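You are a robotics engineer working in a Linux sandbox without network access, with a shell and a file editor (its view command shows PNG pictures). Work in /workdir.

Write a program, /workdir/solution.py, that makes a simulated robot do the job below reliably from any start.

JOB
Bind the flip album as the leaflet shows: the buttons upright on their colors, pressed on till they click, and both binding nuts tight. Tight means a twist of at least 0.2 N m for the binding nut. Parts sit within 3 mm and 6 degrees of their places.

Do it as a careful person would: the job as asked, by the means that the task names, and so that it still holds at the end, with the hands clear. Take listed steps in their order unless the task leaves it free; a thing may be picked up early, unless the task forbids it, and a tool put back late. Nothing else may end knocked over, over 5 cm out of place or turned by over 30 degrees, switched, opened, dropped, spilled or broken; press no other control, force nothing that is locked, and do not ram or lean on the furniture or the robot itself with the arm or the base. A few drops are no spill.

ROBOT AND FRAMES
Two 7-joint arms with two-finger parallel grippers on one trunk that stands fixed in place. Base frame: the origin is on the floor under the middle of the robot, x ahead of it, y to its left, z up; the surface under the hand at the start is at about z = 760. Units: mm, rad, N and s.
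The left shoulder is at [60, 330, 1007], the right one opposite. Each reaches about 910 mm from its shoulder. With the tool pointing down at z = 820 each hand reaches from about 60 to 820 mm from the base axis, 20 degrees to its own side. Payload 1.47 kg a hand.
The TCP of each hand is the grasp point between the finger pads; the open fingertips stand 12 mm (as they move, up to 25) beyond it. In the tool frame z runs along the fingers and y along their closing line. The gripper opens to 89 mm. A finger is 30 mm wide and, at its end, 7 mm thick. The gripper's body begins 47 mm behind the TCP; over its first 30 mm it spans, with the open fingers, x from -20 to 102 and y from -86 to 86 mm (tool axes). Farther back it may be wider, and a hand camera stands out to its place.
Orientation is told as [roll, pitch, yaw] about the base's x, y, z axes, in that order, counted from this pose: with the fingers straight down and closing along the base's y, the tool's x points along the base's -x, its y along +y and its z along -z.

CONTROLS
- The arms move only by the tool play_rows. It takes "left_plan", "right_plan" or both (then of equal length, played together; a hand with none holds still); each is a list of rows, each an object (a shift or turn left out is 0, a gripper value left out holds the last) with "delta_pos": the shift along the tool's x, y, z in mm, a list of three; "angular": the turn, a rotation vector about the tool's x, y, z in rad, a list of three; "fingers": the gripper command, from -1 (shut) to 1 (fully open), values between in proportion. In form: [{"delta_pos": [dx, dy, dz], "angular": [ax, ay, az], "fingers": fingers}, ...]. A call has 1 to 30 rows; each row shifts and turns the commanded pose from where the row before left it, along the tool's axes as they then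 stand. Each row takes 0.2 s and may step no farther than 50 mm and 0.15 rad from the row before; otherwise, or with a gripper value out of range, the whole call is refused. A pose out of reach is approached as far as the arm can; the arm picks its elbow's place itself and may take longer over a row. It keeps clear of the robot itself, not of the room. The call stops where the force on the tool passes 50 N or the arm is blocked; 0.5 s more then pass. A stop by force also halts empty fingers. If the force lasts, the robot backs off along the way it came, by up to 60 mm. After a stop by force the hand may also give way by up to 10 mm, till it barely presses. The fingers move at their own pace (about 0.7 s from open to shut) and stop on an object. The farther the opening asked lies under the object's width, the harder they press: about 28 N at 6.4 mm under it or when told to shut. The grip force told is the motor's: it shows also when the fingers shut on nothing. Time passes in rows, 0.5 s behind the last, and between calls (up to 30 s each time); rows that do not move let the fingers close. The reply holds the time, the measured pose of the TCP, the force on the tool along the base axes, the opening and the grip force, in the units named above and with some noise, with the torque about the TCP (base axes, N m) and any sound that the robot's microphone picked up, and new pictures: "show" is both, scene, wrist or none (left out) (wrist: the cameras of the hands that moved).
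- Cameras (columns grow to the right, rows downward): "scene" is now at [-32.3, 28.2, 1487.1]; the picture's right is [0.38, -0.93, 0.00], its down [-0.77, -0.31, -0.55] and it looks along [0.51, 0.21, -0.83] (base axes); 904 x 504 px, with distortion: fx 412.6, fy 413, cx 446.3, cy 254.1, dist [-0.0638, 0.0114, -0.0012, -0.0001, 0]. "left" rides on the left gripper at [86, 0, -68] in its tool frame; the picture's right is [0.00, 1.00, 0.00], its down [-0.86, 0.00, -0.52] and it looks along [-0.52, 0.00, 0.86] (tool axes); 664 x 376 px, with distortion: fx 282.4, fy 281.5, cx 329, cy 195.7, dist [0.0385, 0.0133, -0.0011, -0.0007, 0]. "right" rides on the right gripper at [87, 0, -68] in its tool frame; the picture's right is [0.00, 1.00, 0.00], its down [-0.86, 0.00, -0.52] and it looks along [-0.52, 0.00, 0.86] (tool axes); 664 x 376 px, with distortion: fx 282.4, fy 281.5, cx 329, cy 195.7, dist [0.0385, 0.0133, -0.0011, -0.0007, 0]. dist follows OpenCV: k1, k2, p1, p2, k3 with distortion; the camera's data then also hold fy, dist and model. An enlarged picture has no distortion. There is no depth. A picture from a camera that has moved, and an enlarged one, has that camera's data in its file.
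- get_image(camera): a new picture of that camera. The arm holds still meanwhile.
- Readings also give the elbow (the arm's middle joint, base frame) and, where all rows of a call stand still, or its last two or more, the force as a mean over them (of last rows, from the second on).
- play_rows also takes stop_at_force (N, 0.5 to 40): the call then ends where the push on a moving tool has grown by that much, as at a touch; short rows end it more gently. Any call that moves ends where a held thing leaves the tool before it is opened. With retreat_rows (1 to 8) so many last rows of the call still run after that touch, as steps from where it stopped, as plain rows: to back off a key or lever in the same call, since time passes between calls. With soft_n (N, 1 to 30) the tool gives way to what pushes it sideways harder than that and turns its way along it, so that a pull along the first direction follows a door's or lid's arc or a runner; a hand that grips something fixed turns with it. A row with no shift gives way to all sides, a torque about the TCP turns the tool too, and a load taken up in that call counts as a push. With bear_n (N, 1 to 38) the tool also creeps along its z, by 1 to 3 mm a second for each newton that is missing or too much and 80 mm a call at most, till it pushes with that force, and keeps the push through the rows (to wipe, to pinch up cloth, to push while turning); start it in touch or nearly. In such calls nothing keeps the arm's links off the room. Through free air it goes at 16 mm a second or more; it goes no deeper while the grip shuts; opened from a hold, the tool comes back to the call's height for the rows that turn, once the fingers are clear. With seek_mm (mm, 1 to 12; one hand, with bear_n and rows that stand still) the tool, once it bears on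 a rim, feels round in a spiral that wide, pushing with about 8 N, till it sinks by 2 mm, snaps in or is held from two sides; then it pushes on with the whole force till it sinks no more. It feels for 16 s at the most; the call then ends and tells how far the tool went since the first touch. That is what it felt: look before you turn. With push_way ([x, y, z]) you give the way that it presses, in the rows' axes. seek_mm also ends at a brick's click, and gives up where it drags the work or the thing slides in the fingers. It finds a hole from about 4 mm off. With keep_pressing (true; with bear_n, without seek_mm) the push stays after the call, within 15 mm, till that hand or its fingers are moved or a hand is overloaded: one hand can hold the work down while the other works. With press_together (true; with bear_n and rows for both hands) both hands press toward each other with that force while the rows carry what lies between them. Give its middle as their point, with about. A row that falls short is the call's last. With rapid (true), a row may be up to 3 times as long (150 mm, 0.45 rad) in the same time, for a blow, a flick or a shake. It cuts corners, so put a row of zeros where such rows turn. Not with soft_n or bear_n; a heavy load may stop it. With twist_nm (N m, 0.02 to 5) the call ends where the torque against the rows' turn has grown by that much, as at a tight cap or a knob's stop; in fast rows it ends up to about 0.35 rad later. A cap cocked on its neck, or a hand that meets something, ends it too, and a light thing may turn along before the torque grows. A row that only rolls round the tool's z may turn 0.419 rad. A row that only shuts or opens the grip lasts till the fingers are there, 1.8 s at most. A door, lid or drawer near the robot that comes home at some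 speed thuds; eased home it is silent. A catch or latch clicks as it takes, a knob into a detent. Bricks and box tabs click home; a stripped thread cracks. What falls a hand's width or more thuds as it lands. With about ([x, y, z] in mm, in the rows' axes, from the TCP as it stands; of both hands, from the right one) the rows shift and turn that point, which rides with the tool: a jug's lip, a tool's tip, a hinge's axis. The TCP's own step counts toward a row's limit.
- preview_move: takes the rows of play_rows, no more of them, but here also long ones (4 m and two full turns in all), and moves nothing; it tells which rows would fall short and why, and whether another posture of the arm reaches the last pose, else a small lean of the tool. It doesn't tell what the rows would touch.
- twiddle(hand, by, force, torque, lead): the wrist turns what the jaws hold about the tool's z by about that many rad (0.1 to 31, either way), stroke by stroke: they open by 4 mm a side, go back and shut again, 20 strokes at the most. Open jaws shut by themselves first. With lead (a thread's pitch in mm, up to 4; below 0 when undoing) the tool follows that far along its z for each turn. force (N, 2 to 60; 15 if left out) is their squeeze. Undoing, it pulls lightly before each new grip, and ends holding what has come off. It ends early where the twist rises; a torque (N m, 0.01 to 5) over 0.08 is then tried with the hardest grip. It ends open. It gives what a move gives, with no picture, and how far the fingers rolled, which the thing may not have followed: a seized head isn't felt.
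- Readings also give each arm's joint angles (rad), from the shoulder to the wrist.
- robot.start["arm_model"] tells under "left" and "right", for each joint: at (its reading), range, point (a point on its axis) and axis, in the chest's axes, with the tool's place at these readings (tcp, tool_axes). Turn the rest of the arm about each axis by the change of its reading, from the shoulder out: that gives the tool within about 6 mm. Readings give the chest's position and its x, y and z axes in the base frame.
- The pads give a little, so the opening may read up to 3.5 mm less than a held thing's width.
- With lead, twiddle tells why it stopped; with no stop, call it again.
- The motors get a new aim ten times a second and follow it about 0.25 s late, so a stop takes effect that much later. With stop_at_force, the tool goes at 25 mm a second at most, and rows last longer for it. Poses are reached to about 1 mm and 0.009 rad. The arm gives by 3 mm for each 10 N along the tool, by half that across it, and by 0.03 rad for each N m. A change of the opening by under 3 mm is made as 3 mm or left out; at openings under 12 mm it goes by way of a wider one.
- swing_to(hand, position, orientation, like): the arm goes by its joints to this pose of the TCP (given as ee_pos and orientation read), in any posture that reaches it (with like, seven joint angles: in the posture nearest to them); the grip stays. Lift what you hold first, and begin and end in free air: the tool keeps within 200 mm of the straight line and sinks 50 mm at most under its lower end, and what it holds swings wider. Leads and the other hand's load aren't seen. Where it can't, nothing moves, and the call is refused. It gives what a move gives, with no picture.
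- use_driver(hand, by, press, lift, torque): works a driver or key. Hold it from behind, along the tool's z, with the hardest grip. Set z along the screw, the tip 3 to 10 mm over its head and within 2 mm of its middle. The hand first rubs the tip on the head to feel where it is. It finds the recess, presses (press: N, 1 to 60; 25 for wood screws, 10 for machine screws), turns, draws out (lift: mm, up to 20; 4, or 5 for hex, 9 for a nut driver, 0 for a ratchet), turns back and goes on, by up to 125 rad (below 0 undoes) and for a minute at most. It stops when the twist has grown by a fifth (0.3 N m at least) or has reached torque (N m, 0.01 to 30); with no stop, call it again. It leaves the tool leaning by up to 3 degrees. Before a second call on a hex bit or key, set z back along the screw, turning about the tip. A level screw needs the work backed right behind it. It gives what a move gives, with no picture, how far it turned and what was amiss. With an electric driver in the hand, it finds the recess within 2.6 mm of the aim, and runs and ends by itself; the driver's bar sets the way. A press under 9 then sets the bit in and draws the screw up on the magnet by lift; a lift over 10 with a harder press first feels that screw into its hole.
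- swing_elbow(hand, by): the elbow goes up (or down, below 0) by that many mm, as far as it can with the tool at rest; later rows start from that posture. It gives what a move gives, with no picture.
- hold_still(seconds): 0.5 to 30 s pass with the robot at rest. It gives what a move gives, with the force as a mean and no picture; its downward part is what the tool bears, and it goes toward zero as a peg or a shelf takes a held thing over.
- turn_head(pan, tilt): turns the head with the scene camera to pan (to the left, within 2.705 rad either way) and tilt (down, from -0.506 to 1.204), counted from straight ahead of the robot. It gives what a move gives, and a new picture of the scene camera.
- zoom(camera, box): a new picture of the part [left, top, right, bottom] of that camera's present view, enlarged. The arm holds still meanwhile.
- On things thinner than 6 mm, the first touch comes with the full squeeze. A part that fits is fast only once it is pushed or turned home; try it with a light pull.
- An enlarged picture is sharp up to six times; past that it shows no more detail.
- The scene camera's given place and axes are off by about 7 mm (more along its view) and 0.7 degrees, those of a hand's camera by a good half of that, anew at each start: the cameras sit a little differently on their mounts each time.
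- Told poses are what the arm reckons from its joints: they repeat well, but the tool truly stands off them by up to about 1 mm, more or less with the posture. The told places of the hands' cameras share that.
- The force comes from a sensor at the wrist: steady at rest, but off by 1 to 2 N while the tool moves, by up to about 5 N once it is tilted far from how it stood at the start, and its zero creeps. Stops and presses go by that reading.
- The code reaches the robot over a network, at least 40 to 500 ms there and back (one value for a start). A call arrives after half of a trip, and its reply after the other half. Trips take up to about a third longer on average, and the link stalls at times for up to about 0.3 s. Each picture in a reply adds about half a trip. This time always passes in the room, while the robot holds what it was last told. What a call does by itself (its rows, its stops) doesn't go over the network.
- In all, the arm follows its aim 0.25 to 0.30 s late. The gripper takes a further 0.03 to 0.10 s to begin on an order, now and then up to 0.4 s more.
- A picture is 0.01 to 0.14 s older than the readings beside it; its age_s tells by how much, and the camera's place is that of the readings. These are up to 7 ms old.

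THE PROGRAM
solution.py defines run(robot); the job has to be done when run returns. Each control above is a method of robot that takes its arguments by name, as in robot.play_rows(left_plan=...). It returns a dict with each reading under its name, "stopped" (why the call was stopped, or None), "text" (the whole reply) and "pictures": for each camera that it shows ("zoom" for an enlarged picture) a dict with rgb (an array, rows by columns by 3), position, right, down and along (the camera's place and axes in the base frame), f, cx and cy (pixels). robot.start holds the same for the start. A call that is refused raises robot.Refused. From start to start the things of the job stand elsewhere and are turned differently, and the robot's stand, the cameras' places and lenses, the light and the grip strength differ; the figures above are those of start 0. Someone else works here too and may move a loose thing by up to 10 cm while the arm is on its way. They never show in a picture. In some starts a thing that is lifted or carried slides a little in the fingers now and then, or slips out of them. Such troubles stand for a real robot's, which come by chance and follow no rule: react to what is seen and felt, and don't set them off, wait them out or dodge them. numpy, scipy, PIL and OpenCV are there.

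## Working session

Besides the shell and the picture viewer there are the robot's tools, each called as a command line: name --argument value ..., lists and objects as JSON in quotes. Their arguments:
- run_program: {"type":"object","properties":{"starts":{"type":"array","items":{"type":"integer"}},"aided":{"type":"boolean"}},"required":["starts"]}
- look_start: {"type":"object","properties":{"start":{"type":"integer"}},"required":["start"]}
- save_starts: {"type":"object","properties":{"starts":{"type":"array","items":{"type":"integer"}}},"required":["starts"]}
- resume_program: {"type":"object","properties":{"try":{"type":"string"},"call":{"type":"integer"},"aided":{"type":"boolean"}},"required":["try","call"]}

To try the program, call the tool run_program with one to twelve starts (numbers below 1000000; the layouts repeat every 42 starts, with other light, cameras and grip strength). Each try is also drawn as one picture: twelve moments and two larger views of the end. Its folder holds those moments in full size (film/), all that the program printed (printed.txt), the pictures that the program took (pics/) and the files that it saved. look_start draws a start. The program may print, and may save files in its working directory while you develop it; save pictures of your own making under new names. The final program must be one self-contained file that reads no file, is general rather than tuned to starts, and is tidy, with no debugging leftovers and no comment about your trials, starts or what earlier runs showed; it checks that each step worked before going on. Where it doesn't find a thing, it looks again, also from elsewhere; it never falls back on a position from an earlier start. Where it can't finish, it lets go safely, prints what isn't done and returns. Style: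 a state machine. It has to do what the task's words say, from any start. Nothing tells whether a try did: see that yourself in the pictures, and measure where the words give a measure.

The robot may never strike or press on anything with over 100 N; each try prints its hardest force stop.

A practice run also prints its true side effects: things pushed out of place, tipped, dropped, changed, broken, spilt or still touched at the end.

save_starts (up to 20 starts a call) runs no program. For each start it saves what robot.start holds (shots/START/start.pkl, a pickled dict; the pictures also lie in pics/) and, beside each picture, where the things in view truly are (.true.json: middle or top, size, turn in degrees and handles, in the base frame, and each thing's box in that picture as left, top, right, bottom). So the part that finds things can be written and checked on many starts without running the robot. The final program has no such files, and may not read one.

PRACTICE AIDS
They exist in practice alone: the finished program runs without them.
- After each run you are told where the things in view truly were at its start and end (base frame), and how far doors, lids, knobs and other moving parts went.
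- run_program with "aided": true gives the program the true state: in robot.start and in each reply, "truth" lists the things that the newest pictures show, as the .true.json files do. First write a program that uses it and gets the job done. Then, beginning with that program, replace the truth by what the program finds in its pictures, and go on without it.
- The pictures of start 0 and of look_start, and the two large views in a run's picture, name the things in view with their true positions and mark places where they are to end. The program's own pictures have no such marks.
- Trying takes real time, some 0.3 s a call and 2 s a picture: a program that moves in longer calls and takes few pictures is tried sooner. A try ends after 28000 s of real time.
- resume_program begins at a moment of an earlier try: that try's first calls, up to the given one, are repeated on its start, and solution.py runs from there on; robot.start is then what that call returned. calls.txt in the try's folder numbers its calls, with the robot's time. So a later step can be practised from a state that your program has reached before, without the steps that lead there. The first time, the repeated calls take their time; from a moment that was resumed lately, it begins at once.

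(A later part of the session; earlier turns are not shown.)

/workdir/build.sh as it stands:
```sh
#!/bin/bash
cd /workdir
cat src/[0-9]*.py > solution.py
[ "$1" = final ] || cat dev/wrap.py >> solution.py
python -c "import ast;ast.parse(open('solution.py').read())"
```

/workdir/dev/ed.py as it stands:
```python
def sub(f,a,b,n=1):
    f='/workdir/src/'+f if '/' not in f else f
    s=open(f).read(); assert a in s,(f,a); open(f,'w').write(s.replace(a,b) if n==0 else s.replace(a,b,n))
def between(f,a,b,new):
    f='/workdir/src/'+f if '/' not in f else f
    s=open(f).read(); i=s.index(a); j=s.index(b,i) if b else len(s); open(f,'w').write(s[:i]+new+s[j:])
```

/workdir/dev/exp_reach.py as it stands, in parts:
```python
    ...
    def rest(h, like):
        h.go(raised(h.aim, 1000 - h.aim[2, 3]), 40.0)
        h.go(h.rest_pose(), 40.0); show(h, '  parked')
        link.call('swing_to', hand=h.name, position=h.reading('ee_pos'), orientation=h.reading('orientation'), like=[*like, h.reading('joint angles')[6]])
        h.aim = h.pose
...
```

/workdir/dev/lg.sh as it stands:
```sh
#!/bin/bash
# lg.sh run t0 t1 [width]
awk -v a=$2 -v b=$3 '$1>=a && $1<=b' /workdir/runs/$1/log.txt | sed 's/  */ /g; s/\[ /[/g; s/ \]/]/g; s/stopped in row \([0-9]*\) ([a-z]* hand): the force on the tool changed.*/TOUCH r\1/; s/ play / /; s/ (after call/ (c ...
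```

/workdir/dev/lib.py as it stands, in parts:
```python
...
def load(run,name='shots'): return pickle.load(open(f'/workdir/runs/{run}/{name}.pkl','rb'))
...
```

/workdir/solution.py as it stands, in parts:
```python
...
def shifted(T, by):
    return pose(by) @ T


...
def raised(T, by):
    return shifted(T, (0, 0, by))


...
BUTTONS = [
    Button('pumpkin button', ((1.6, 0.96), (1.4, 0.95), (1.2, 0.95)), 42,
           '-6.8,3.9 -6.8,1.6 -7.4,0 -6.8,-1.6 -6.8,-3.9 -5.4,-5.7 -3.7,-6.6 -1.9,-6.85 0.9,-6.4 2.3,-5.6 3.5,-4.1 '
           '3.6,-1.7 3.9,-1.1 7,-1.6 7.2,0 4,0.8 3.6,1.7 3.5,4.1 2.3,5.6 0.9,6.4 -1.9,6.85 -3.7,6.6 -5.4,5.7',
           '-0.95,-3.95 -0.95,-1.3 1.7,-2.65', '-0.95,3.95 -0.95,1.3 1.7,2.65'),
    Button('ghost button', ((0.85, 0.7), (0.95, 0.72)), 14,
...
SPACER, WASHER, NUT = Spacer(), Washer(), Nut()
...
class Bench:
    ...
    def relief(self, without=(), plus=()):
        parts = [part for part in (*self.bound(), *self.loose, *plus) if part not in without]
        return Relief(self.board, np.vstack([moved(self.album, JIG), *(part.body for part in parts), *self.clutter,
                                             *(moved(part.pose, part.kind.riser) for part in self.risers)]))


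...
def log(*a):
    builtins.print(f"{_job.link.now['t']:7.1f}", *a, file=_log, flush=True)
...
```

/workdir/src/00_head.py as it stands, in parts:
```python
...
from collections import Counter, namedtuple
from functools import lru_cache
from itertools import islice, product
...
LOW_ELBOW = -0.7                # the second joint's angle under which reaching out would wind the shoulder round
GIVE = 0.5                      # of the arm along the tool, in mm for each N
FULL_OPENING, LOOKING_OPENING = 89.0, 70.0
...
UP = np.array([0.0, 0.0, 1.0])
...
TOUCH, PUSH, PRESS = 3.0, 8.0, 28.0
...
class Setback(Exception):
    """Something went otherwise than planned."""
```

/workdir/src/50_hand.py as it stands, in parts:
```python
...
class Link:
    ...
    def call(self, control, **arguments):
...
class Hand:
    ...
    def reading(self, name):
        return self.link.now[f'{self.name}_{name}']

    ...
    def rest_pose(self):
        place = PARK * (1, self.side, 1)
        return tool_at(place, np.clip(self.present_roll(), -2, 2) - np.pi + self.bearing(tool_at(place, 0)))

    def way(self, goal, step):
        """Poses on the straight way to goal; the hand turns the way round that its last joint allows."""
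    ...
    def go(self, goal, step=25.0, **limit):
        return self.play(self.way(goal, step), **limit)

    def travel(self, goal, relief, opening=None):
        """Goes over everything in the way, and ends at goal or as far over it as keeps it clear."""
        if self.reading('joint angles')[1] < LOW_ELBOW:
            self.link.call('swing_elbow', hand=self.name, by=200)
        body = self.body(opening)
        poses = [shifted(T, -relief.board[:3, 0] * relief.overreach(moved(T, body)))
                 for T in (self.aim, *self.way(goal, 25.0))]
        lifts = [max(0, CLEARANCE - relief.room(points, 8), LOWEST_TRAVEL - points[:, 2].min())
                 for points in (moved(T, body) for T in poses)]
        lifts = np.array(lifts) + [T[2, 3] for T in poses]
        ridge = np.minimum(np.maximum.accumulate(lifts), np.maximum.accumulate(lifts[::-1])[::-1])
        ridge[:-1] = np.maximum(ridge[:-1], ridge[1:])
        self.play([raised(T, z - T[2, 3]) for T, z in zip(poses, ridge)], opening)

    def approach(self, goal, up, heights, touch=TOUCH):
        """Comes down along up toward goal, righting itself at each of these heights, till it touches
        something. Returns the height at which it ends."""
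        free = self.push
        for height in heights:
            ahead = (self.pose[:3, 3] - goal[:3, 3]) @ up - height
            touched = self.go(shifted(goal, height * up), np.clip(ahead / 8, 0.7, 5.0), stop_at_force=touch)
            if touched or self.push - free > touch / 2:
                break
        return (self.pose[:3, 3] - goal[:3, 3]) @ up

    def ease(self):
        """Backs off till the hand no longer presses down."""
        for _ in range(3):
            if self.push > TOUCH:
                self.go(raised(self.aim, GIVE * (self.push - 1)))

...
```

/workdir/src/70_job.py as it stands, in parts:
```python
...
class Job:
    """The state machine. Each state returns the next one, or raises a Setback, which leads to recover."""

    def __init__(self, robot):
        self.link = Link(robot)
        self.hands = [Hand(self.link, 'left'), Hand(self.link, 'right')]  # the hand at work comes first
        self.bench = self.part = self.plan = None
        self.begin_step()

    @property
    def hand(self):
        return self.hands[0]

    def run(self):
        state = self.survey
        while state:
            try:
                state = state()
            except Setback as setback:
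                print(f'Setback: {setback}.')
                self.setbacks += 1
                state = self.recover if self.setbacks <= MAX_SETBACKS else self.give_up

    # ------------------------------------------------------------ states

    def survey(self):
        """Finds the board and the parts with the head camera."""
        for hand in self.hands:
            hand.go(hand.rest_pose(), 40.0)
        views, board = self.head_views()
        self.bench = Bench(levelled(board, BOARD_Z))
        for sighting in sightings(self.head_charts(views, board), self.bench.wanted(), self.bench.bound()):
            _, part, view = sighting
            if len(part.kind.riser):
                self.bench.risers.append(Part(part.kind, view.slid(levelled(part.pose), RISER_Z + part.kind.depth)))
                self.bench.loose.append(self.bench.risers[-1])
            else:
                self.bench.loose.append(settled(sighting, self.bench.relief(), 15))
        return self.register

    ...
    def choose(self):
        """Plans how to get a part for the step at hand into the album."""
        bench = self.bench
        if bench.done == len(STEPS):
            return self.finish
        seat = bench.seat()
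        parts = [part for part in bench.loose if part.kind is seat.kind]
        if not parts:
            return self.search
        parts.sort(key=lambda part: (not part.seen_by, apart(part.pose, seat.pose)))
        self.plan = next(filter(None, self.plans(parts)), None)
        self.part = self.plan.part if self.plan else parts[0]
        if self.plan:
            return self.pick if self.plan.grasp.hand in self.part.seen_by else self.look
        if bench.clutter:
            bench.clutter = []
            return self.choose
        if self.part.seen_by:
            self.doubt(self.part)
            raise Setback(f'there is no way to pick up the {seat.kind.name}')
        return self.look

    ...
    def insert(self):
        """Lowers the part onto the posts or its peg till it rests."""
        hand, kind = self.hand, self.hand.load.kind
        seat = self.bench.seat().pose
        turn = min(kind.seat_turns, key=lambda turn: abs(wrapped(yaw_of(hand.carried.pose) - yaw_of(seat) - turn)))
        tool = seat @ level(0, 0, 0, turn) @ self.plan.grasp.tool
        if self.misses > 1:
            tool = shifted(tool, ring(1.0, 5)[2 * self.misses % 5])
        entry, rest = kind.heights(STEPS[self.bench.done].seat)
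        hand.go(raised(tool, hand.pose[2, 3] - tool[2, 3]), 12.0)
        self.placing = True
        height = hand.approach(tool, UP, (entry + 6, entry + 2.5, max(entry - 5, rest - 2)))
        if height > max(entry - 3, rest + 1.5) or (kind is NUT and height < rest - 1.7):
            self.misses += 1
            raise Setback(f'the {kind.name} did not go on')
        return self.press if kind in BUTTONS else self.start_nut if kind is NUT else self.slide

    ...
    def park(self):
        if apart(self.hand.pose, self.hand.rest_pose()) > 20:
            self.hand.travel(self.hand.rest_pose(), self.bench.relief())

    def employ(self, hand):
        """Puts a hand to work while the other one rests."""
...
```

```bash
cd /workdir; for r in 030 031 032; do echo == $r; cut -c1-150 runs/${r}_start7/printed.txt | head -28; done
```

```text
== 030
  preview every row is in reach
view [693.3  15.8 887.6] [-0.1  -0.17  0.09] q [ 0.6   0.77 -0.22  1.23  0.18  0.96 -2.69] elbow [265.0, 203.0, 1181.0] roll -2.6
   ["left joints allow a turn about the tool's z of: [0.524, -6.109]"]
  preview every row is in reach
goal [695.2   4.7 827.4] [ 0.   -0.08  0.08] q [ 0.61  1.   -0.25  0.96  0.18  1.13 -2.65] elbow [292.1, 183.0, 1121.1] roll -2.57
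   ["left joints allow a turn about the tool's z of: [0.524, -5.934]"]
  preview every row is in reach
view [692.3  16.3 886.4] [-0.1  -0.17  0.09] q [ 0.61  0.77 -0.23  1.24  0.19  0.96 -2.69] elbow [263.9, 201.9, 1181.8] roll -2.6
   ["left joints allow a turn about the tool's z of: [0.524, -6.109]"]
  preview every row is in reach
goal [694.5   5.2 826.8] [ 0.01 -0.08  0.08] q [ 0.6   1.01 -0.22  0.94  0.15  1.14 -2.63] elbow [294.0, 184.0, 1120.0] roll -2.57
   ["left joints allow a turn about the tool's z of: [0.524, -5.934]"]
== 031
start [693.7  16.3 886.8] [-0.1  -0.17  0.09] q [ 3.   -1.09 -2.    1.16 -1.03  1.24 -2.17] elbow [333.8, 319.0, 1124.0] roll -2.6
[0.923, -1.155, -0.867, 2.131, -0.812, 1.862, -1.155]
  preview left hand would fall short: row 3 (row 3: joint 1 at its end (1 is at the shoulder); short by 19.0 mm and 0.035 rad; another posture of the 
the left arm fell short
goal [694.    9.3 848.7] [-0.03 -0.11  0.08] q [ 3.06 -1.42 -1.58  1.   -1.51  1.56 -2.14] elbow [352.9, 301.1, 1050.9] roll -2.58
   ['left hand out of reach, approached as far as the arm can: row 3 (row 3: joint 1 at its end (1 is at the shoulder); short by 19.0 mm and 0.035 rad
  preview every row is in reach
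view [693.6  16.9 888.2] [-0.1  -0.17  0.09] q [ 2.94 -1.38 -1.53  1.15 -1.51  1.51 -2.1 ] elbow [352.0, 335.9, 1066.1] roll -2.6
   ["left joints allow a turn about the tool's z of: [0.873, -5.061]"]
  preview left hand would fall short: row 3 (row 3: joint 1 at its end (1 is at the shoulder); short by 22.0 mm and 0.052 rad; another posture of the 
the left arm fell short
goal [694.8  11.1 846.4] [-0.03 -0.12  0.09] q [ 3.06 -1.45 -1.52  1.01 -1.58  1.59 -2.14] elbow [353.9, 303.0, 1043.9] roll -2.58
   ['left hand out of reach, approached as far as the arm can: row 3 (row 3: joint 1 at its end (1 is at the shoulder); short by 22.0 mm and 0.052 rad
== 032
start 899 [694.  16. 887.] q [ 3.   -1.09 -2.    1.16 -1.03  1.24 -2.17] elbow [ 334.  319. 1124.] roll -2.6
  parked 906 [ 330.  540. 1061.] q [ 1.07 -1.3  -0.83  2.11 -0.9   2.01 -1.05] elbow [ -38.  588. 1119.] roll -2.0
swung 908 [ 330.  541. 1061.] q [ 0.44 -0.74 -0.77  2.19 -0.49  1.54 -1.5 ] elbow [ -79.  435. 1248.] roll -2.0
elbow up 909 [ 330.  540. 1061.] q [-0.1  -0.53 -0.43  2.21 -0.21  1.42 -1.78] elbow [ -47.  341. 1285.] roll -2.0
at 915 [692.  14. 920.] q [ 0.46  0.81  0.04  1.03 -0.11  1.17 -2.53] elbow [ 281.  218. 1172.] roll -2.57
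  parked 921 [ 330.  540. 1060.] q [-0.1  -0.53 -0.43  2.21 -0.21  1.42 -1.79] elbow [ -47.  342. 1284.] roll -2.0
  swung 922 [ 330.  540. 1060.] q [ 0.12 -0.59 -0.58  2.2  -0.31  1.45 -1.69] elbow [ -62.  374. 1275.] roll -2.0
at 926 [650. 449. 919.] q [ 0.23  0.42 -0.51  1.72  0.29  0.92 -1.53] elbow [ 224.  318. 1255.] roll -1.35
  parked 930 [ 331.  540. 1059.] q [ 0.1  -0.58 -0.57  2.2  -0.3   1.45 -1.04] elbow [ -59.  371. 1277.] roll -1.35
  swung 932 [ 331.  540. 1060.] q [ 0.1  -0.58 -0.57  2.2  -0.3   1.45 -1.04] elbow [ -59.  371. 1277.] roll -1.35
at 937 [400.  -1. 921.] q [ 0.31 -0.    0.5   2.21 -0.14  0.83  0.76] elbow [  96.  292. 1300.] roll 0.68
  parked 942 [ 329.  540. 1060.] q [-0.34 -0.48 -0.25  2.22 -0.12  1.4   0.8 ] elbow [ -31.  311. 1290.] roll 0.69
  swung 943 [ 328.  540. 1060.] q [-0.   -0.56 -0.5   2.21 -0.26  1.43  0.95] elbow [ -55.  355. 1280.] roll 0.69
at 948 [601. 100. 921.] q [ 0.39  0.33  0.03  1.79 -0.09  0.88  1.61] elbow [ 194.  273. 1267.] roll 1.57
  parked 952 [ 330.  540. 1062.] q [-0.09 -0.52 -0.44  2.2  -0.22  1.43  1.78] elbow [ -47.  343. 1284.] roll 1.56
  swung 953 [ 330.  541. 1061.] q [-0.01 -0.54 -0.5   2.2  -0.25  1.44  1.81] elbow [ -52.  353. 1282.] roll 1.56
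at 960 [420. 500. 920.] q [ 0.93 -0.96 -1.21  2.43 -0.95  1.18 -1.39] elbow [ -38.  543. 1191.] roll -2.13
  parked 962 [ 330.  539. 1060.] q [ 0.7  -0.94 -0.85  2.16 -0.66  1.68 -1.32] elbow [ -81.  500. 1207.] roll -2.0
  swung 964 [ 331.  540. 1060.] q [ 0.28 -0.66 -0.68  2.2  -0.4   1.48 -1.59] elbow [ -72.  402. 1264.] roll -1.99
at 969 [690. 200. 922.] q [ 0.62  0.58 -0.54  1.5   0.31  1.   -2.52] elbow [ 236.  237. 1228.] roll -2.33
  parked 974 [ 330.  539. 1060.] q [ 0.3  -0.66 -0.69  2.2  -0.4   1.49 -1.59] elbow [ -72.  406. 1263.] roll -2.0
  swung 975 [ 331.  540. 1061.] q [ 0.12 -0.58 -0.58  2.2  -0.31  1.45 -1.69] elbow [ -61.  374. 1276.] roll -2.0
```

```bash
cd /workdir; grep -n "did not go on" runs/033_start*/log.txt | cut -c1-100 | head -30; dev/lg.sh 033_start17 60 170 170 | grep -v measure | head -70
```

```text
runs/033_start11/log.txt:572:  678.0 !! SETBACK the washer did not go on
runs/033_start13/log.txt:892: 1213.5 !! SETBACK the nut did not go on
runs/033_start13/log.txt:908: 1235.8 !! SETBACK the nut did not go on
runs/033_start13/log.txt:923: 1256.7 !! SETBACK the nut did not go on
runs/033_start17/log.txt:354:  537.3 !! SETBACK the spacer did not go on
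runs/033_start17/log.txt:371:  566.2 !! SETBACK the spacer did not go on
runs/033_start17/log.txt:388:  595.5 !! SETBACK the spacer did not go on
runs/033_start17/log.txt:405:  625.3 !! SETBACK the spacer did not go on
runs/033_start17/log.txt:422:  654.7 !! SETBACK the spacer did not go on
runs/033_start17/log.txt:439:  683.8 !! SETBACK the spacer did not go on
runs/033_start17/log.txt:456:  713.8 !! SETBACK the spacer did not go on
runs/033_start17/log.txt:473:  743.4 !! SETBACK the spacer did not go on
runs/033_start3/log.txt:582:  631.4 !! SETBACK the washer did not go on
runs/033_start4/log.txt:327:  379.1 !! SETBACK the spacer did not go on
runs/033_start4/log.txt:647:  745.5 !! SETBACK the nut did not go on
runs/033_start6/log.txt:711:  947.2 !! SETBACK the nut did not go on
 62.6 c28 r 4 [626.5 -236.3 831.3] [-0. 0.18 1.56] F [0.2 0.4 0.4] w 26.5 0.0 
 65.2 c29 r 8 3.0 [626.5 -236.7 822.2] [-0. 0.18 1.56] F [0. 0.3 0.4] w 26.5 0.1 
 67.9 c30 r 9 3.0 [626.2 -236.5 812.5] [-0. 0.18 1.56] F [0.2 0.3 0.4] w 26.5 0.1 
 70.5 c31 r 8 3.0 [626. -236.6 800.] [0. 0.18 1.57] F [0. 0.6 0.3] w 26.5 0.1 
 71.8 c32 r 1 [626.1 -236.6 800.3] [-0. 0.18 1.57] F [0. 0.8 0.3] w 14.0 17.6 
 73.3 c33 r 3 [626.1 -236.4 812.5] [-0. 0.18 1.57] F [0.2 0.8 0.1] w 14.0 16.7 
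 73.3 CARRY step 0 (c 33)
 79.5 c34 r 26 [606.5 53.2 869.] [0. 0.18 -1.58] F [0. 0.6 -0.3] w 14.0 17.5 q [0.2 0.8 0.5] 
 79.5 ALIGN step 0 (c 34)
 79.5 mark#7 0.91 shift [1.5 -0.63 0.]
 79.5 mark#8 0.89 shift [1.53 0.4 0.]
 79.5 album shift [0.99 0.44 1.53] [626.11 80. 782.33] yaw -0.1 lean [0. 0.]
 79.5 INSERT step 0 (c 39)
 85.4 c40 r 4 [646.7 76.9 868.] [0.01 0.17 -1.57] F [-0.5 0.7 0.3] w 14.0 17.4 
 87.3 c41 r 5 3.0 [645.9 76.8 865.8] [0.01 0.17 -1.57] F [-0.1 0.5 0.] w 14.0 17.6 
 89.4 c42 r 6 3.0 [645.7 76.8 861.7] [0.01 0.17 -1.57] F [-0.2 0.6 0.3] w 14.0 18.1 
 92.2 c43 r 9 3.0 [646.2 76. 854.4] [0.01 0.17 -1.57] F [-0.4 0.3 0.2] w 14.0 18.2 
 92.2 SLIDE step 0 (c 43)
 95.1 c44 r 9 4.0 [646. 76.1 810.] [0.01 0.17 -1.57] F [-0.4 0.1 1.6] w 14.0 17.8 
 97.4 c45 r 8 4.0 [646.1 76.1 810.] [0.01 0.17 -1.57] F [0. 0.4 1.3] w 14.0 17.7 TOUCH r7
 97.4 LET_GO step 0 (c 45)
 98.7 c46 r 1 [646. 75.9 810.1] [0.01 0.17 -1.57] F [-0.2 0.2 0.8] w 18.4 0.5 
 100.5 c47 r 4 [645.3 76. 835.2] [0.01 0.17 -1.57] F [-0.4 0.5 0.] w 18.0 0.1 
 100.5 CHECK step 0 (c 47)
 102.4 c48 r 4 [628.9 47.4 893.9] [0.16 0.11 -1.56] F [-0.2 0.4 0.3] w 69.1 0.2 
 102.4 CHOOSE step 1 (c 49)
 102.4 plan green page left binds gap 12 w 58.0 G [0. 0. 15.89] yaw 90.0 lean [0. 0.] tool [573.32 244.7 792.69] yaw 90.0 lean [0. 0.] goal [626.11 80. 790.13] yaw -0.1 l
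 102.4 LOOK step 1 (c 49)
 110.0 c50 r 29 [329.4 -540.4 1059.9] [-0.01 0. -2.82] F [0. 0. 0.2] w 69.1 0.0 q [-0.5 -0.5 -0.1] 
 114.6 c51 l 18 [575. 264.8 894.3] [-0.01 0. 1.58] F [0.3 1. 0.6] w 70.4 0.0 q [0.2 0.2 -0.1] 
 114.6 CHOOSE step 1 (c 52)
 114.6 plan green page left binds gap 12 w 58.0 G [0. 0. 15.89] yaw 90.0 lean [0. 0.] tool [573.95 244.65 792.69] yaw 90.0 lean [0. 0.] goal [626.11 80. 788.6] yaw -0.1 l
 114.6 PICK step 1 (c 52)
 117.1 c53 l 4 [574.1 244.6 823.1] [0. 0. 1.57] F [0.1 0.5 0.4] w 70.4 0.0 
 119.7 c54 l 8 3.0 [574.2 244.6 814.9] [0. 0. 1.57] F [-0.2 0.4 0.3] w 70.4 0.1 
 122.4 c55 l 9 3.0 [574.4 244.7 805.2] [-0. 0. 1.58] F [0. 0.8 0.4] w 70.4 0.0 
 124.9 c56 l 8 3.0 [574.3 244.5 793.5] [-0. 0. 1.58] F [-0.1 0.4 0.3] w 70.4 0.2 
 126.8 c57 l 1 [574.1 244.6 793.5] [0. 0. 1.58] F [-0.2 0.4 0.5] w 58.0 26.9 
 128.3 c58 l 3 [573.8 244.7 805.4] [-0. 0. 1.58] F [-0.2 0.8 0.] w 58.0 27.2 
 128.3 CARRY step 1 (c 58)
 130.7 c59 l 7 [578.7 107.5 862.] [-0. 0. 1.57] F [-0.1 0.8 0.2] w 58.0 26.8 
 130.7 ALIGN step 1 (c 59)
 130.7 mark#12 0.93 shift [-0.31 0.35 0.]
 130.7 mark#13 0.78 shift [-0.62 0.34 0.]
 130.7 album shift [-0.46 0.27 -0.01] [625.65 80.27 780.79] yaw 0.1 lean [0. 0.]
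 130.7 INSERT step 1 (c 64)
 137.2 c65 l 5 [625.7 79.2 862.] [0.03 0. 1.57] F [0. 0.3 0.2] w 58.0 27.0 
 139.3 c66 l 6 3.0 [626.1 79.4 857.7] [0.03 0. 1.57] F [-0.2 0.6 0.3] w 58.0 27.4 
 141.2 c67 l 5 3.0 [626.6 79.3 854.4] [0.03 0. 1.57] F [-0.1 0.4 0.4] w 58.0 26.9 
 143.9 c68 l 9 3.0 [626.3 78.9 846.8] [0.03 -0.01 1.58] F [-0.4 0.7 0.3] w 58.0 27.1 
 143.9 SLIDE step 1 (c 68)
 146.7 c69 l 9 4.0 [625.8 79.5 807.6] [0.03 -0.01 1.58] F [-0.2 0.4 0.3] w 58.0 27.2 
 149.0 c70 l 7 4.0 [626.2 79.4 804.9] [0.03 0. 1.58] F [0.3 0.7 3.1] w 58.0 27.1 
 150.1 c71 l 1 [626.3 79.3 804.9] [0.03 0. 1.58] F [-0.5 0.7 2.9] w 58.0 27.1 
 150.1 LET_GO step 1 (c 71)
 151.4 c72 l 1 [625.3 79.2 805.1] [0.03 -0.01 1.58] F [0.1 0.4 0.4] w 61.6 0.0 
 153.0 c73 l 3 [625.7 79.5 827.5] [0.03 -0.01 1.58] F [0. 0.3 0.5] w 61.6 0.0 
 153.0 CHECK step 1 (c 73)
 155.1 c74 l 5 [625.1 100.3 905.1] [0. -0. 1.57] F [-0.3 0.5 0.6] w 70.0 0.1 
 155.1 CHOOSE step 2 (c 75)
 155.1 plan spacer right binds gap 12 w 14 G [0. 4. 18.96] yaw 90.0 lean [-10.3 0.] tool [668.43 -236.54 799.96] yaw 88.0 lean [-10.3 0.4] goal [645.65 80.3 794.59] yaw -
 155.1 LOOK step 2 (c 75)
 161.7 c76 l 24 [328.5 538.8 1059.7] [0. 0. 2.62] F [0. 0.7 0.4] w 69.7 0.1 q [-0.1 -0.5 -0.4] 
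 167.7 c77 r 21 [670.3 -221.2 890.6] [0.01 0. 1.53] F [-0.2 0.3 0.2] w 69.1 0.1 q [-0.1 0.6 0.3] 
 167.7 CHOOSE step 2 (c 78)
 167.7 plan spacer right binds gap 12 w 14 G [0. 4. 18.96] yaw 90.0 lean [-10.3 0.] tool [670.28 -235.79 799.96] yaw 89.9 lean [-10.3 0.] goal [645.65 80.3 794.6] yaw -17
 167.7 PICK step 2 (c 78)
```

```bash
cd /workdir; dev/lg.sh 033_start17 500 780 150 | grep -E "measure|album sh| 3.0 \[|SETB|INSERT|SLIDE" | cut -c1-135 | tail -58
```

```text
 537.3 c257 r 9 3.0 [646.1 76.7 857.2] [0.01 0.17 -1.57] F [-0.2 0.3 0.8] w 14.0 27.9 TOUCH r8
 537.3 !! SETBACK the spacer did not go on
 554.0 measure#49 spacer 0.77 shift [-0.18 -0.06 -0.09] turn [0.01 -0.33 -0.08] [606.21 58.18 848.8] yaw 179.9 lean [0.1 0.4] | err [1.
 554.0 album shift [0.79 0.12 0.01] [626.65 80.13 780.01] yaw -0.1 lean [0. 0.]
 554.0 INSERT step 8 (c 266)
 561.9 c268 r 6 3.0 [646.4 75.6 863.5] [0.01 0.17 -1.57] F [-0.2 -0.1 0.8] w 14.0 27.9 
 563.8 c269 r 5 3.0 [646.3 75.8 860.6] [0.01 0.17 -1.57] F [0.1 0.1 0.8] w 14.0 27.6 
 566.2 c270 r 9 3.0 [646.1 76.1 857.3] [0.01 0.17 -1.57] F [-0.6 0.2 1.4] w 14.0 27.7 TOUCH r8
 566.2 !! SETBACK the spacer did not go on
 583.0 measure#52 spacer 0.79 shift [-0.12 -0.14 -0.4] turn [0.27 -0.35 -0.1] [607.04 58.34 849.] yaw 179.9 lean [-0.4 0.3] | err [1.03
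 583.0 album shift [-0.33 0.12 -0.2] [626.31 80.25 779.81] yaw -0.1 lean [0. 0.]
 583.0 INSERT step 8 (c 279)
 591.4 c281 r 7 3.0 [646.6 75.4 864.] [0.02 0.17 -1.56] F [0.3 0.3 0.6] w 14.0 27.3 
 593.4 c282 r 5 3.0 [645.9 75.6 860.7] [0.02 0.17 -1.57] F [0. 0. 0.7] w 14.0 28.0 
 595.5 c283 r 8 3.0 [646.1 75.6 857.6] [0.02 0.17 -1.57] F [-0.4 -0.3 1.] w 14.0 27.0 TOUCH r6
 595.5 !! SETBACK the spacer did not go on
 612.2 measure#55 spacer 0.77 shift [-0.13 -0.13 -0.31] turn [0.2 -0.27 -0.07] [602.39 56.54 849.78] yaw -179.8 lean [-0.2 0.1] | err [
 612.2 album shift [0.38 0.54 0.17] [626.7 80.79 779.98] yaw -0.0 lean [0. 0.]
 612.2 INSERT step 8 (c 292)
 620.6 c294 r 8 3.0 [645.7 78.4 864.8] [0.03 0.17 -1.56] F [0. 0. 0.7] w 14.0 28.4 
 622.7 c295 r 6 3.0 [645.8 77.3 860.6] [0.03 0.17 -1.56] F [-0.2 0.2 0.7] w 14.0 28.0 
 625.3 c296 r 9 3.0 [645.9 77.4 857.3] [0.02 0.17 -1.57] F [-0.9 -0.3 1.3] w 14.0 28.3 TOUCH r8
 625.3 !! SETBACK the spacer did not go on
 641.9 measure#58 spacer 0.77 shift [-0.13 -0.17 -0.38] turn [0.25 -0.2 -0.09] [603.38 54.62 849.18] yaw -179.9 lean [-0.1 0.] | err [1
 641.9 album shift [0.01 -0.46 0.31] [626.71 80.33 780.29] yaw -0.0 lean [0. 0.]
 641.9 INSERT step 8 (c 305)
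 650.0 c307 r 6 3.0 [645.7 75.7 864.8] [0.03 0.17 -1.57] F [0. -0.2 0.3] w 14.0 28.2 
 652.1 c308 r 6 3.0 [645.7 75.5 860.5] [0.03 0.17 -1.57] F [0. 0.2 0.4] w 14.0 27.8 
 654.7 c309 r 9 3.0 [645.5 75.8 857.2] [0.03 0.18 -1.57] F [-0.5 -0.1 1.] w 14.0 27.9 TOUCH r8
 654.7 !! SETBACK the spacer did not go on
 671.2 measure#61 spacer 0.78 shift [-0.13 -0.14 -0.45] turn [0.3 -0.25 -0.09] [597.77 52.89 849.28] yaw -179.7 lean [-0.4 0.2] | err [
 671.2 album shift [-0.33 -0.16 0.34] [626.37 80.17 780.63] yaw -0.1 lean [0. 0.]
 671.2 INSERT step 8 (c 318)
 679.3 c320 r 6 3.0 [645.9 76.8 864.6] [0.04 0.17 -1.57] F [-0.1 0. 0.5] w 14.0 28.3 
 681.2 c321 r 5 3.0 [646.5 76.5 861.3] [0.04 0.17 -1.56] F [-0.2 0.2 0.6] w 14.0 28.3 
 683.8 c322 r 9 3.0 [646.8 76.1 857.9] [0.04 0.18 -1.56] F [0. -0.1 1.3] w 14.0 27.5 TOUCH r8
 683.8 !! SETBACK the spacer did not go on
 700.6 measure#64 spacer 0.78 shift [-0.12 -0.17 -0.46] turn [0.31 -0.21 -0.09] [596.69 55.33 852.19] yaw -179.5 lean [-0. 0.] | err [-
 700.6 album shift [-0.45 0.83 -0.85] [625.92 80.99 779.78] yaw -0.2 lean [0. 0.]
 700.6 INSERT step 8 (c 331)
 709.2 c333 r 8 3.0 [643.8 77.9 864.3] [0.04 0.17 -1.57] F [-0.1 0.4 0.3] w 14.0 27.9 
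 711.3 c334 r 6 3.0 [644. 77.4 860.2] [0.03 0.17 -1.57] F [0.1 -0.1 0.3] w 14.0 27.5 
 713.8 c335 r 9 3.0 [644.2 77.3 857.1] [0.03 0.17 -1.57] F [-0.1 -0.5 1.1] w 14.0 27.9 TOUCH r8
 713.8 !! SETBACK the spacer did not go on
 730.3 measure#67 spacer 0.83 shift [-0.09 -0.79 -1.8] turn [1.28 -0.03 -0.05] [597.72 52.95 847.64] yaw -179.9 lean [-1.3 -0.2] | err 
 730.3 album shift [-0.33 0.09 -0.11] [625.59 81.08 779.67] yaw -0.1 lean [0. 0.]
 730.3 INSERT step 8 (c 344)
 738.8 c346 r 8 3.0 [645.2 75.6 864.3] [0.04 0.18 -1.57] F [-0.1 0.3 0.6] w 14.0 27.2 
 740.9 c347 r 6 3.0 [645.4 75.8 860.4] [0.04 0.17 -1.56] F [0. 0.4 0.4] w 14.0 27.5 
 743.4 c348 r 9 3.0 [645.5 75.9 856.2] [0.04 0.17 -1.56] F [-0.2 0.4 0.] w 14.0 28.3 TOUCH r8
 743.4 !! SETBACK the spacer did not go on
 760.7 measure#70 spacer 0.78 shift [-0.15 -0.12 -0.35] turn [0.2 -0.1 -0.08] [602.02 51.01 850.78] yaw 179.9 lean [-0. 0.] | err [0.02
 760.7 album shift [0.37 -0.81 -0.42] [625.96 80.27 779.25] yaw -0.1 lean [0. 0.]
 760.7 INSERT step 8 (c 357)
 770.3 c359 r 8 3.0 [645.1 78.8 863.3] [0.04 0.17 -1.56] F [0. 0. 0.7] w 14.0 27.7 
 772.2 c360 r 5 3.0 [645.2 78.8 858.9] [0.04 0.18 -1.56] F [0.1 -0.1 0.4] w 14.0 28.2 
 775.0 c361 r 9 3.0 [644.9 77.3 852.2] [0.04 0.17 -1.56] F [-0.1 -0.5 0.6] w 14.0 27.6 
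 775.0 SLIDE step 8 (c 361)
```

```bash
cd /workdir; cp -r src dev/src_033; PYTHONPATH=dev python - <<'E'
from ed import *
sub('00_head.py', """GIVE = 0.5 """, """POSTURE = (0.0, -0.7, -0.45, 2.18, -0.3, 1.5)  # of the first six joints at rest
GIVE = 0.5 """)
sub('50_hand.py', """    @property
    def push(self):
        return self.reading('ft_force')[2]
""", """    @property
    def force(self):
        return np.array(self.reading('ft_force'))

    @property
    def push(self):
        return self.force[2]
""")
sub('50_hand.py', """        if self.reading('joint angles')[1] < LOW_ELBOW:
""", """        if self.reading('joint angles')[1] < LOW_ELBOW and not self.wound:
""")
sub('50_hand.py', """    def approach(self, goal""", """    def straighten(self):
        \"\"\"Takes up the posture from which the arm reaches out best. The hand has to be at its place of rest.\"\"\"
        with suppress(Setback):
            self.link.call('swing_to', hand=self.name, position=self.reading('ee_pos'),
                           orientation=self.reading('orientation'), like=[*POSTURE, self.reading('joint angles')[6]])
        self.aim = self.pose

    def approach(self, goal""")
sub('50_hand.py', """    def ease(self):
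""", """    def coax(self, free):
        \"\"\"Presses lightly on what the load has caught on, and gives way to the side to which that pushes it,
        till the force is back at free. Returns how far it has given way.\"\"\"
        start = goal = raised(self.aim, GIVE * (self.push - free[2] - TOUCH - 1))
        for _ in range(5):
            self.go(goal, 1.0)
            force = self.force - free
            if force[2] < 1:
                break
            goal = shifted(goal, force * (1, 1, 0) * 0.6 / max(0.6, np.hypot(*force[:2])))
        return goal[:3, 3] - start[:3, 3]

    def ease(self):
""")
sub('00_head.py', "from functools", "from contextlib import suppress\nfrom functools")
sub('70_job.py', """            hand.go(hand.rest_pose(), 40.0)
""", """            hand.go(hand.rest_pose(), 40.0)
            hand.straighten()
""")
sub('70_job.py', """            self.hand.travel(self.hand.rest_pose(), self.bench.relief())
""", """            self.hand.travel(self.hand.rest_pose(), self.bench.relief())
            self.hand.straighten()
""")
sub('70_job.py', """        seat = bench.seat()
        parts = [part""", """        if self.hand.wound and not any(part.seen_by for part in bench.loose):
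            self.park()
        seat = bench.seat()
        parts = [part""")
between('70_job.py', "        self.placing = True\n        height = hand.approach", "        return self.press if kind in BUTTONS", """        self.placing, free = True, hand.force
        highest, lowest = max(entry - 3, rest + 1.5), max(entry - 5, rest - 4)
        height = hand.approach(tool, UP, (entry + 6, entry + 2.5, lowest))
        for _ in range(2):
            if highest < height < entry + 2:
                tool = shifted(tool, hand.coax(free))
                height = hand.approach(tool, UP, (lowest,))
        if height > highest or (kind is NUT and height < rest - 3):
            self.misses += 1
            raise Setback(f'the {kind.name} did not go on')
""")
E
cat > dev/exp_off.py <<'E'

# ---- experiment: deliberate offsets at the first try
_ins = Job.insert
_rng = np.random.default_rng(1)
def _insert(self):
    if self.misses == 0 and self.hand.load.kind not in BUTTONS and EXP[0]:
        a = _rng.uniform(0, 2 * np.pi); r = _rng.uniform(0.7, 1.3)
        off = r * np.array([np.cos(a), np.sin(a), 0])
        log('   OFFSET', off)
        self.bench.album = shifted(self.bench.album, off)
    return _ins(self)
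Job.insert = _insert
EXP = [True]
E
./build.sh; cat dev/exp_off.py >> solution.py; grep -n "approach" src/70_job.py | head -20
```

```text
107:        if hand.approach(tool, up, (22, 12, 0)) > 2.5:
149:        hand.approach(self.plan.goal @ self.plan.grasp.tool, UP, (6, -3))
180:        height = hand.approach(tool, UP, (entry + 6, entry + 2.5, lowest))
184:                height = hand.approach(tool, UP, (lowest,))
198:                height = hand.approach(shifted(home, aside), UP, [h for h in (3, -2) if h < height - 1], force)
215:            if hand.approach(tool, UP, (10, -1)) > -0.5:
218:            hand.approach(tool, UP, (4, -2), PUSH)
234:        if hand.approach(tool, UP, (0,)) > 3:
```

```bash
cd /workdir; PYTHONPATH=dev python - <<'E'
from ed import *
sub('70_job.py', """                tool = shifted(tool, hand.coax(free))
""", """                aside = hand.coax(free)
                tool, self.bench.album = shifted(tool, aside), shifted(self.bench.album, aside)
""")
E
./build.sh; cat dev/exp_off.py >> solution.py
```

```text
(no output)
```

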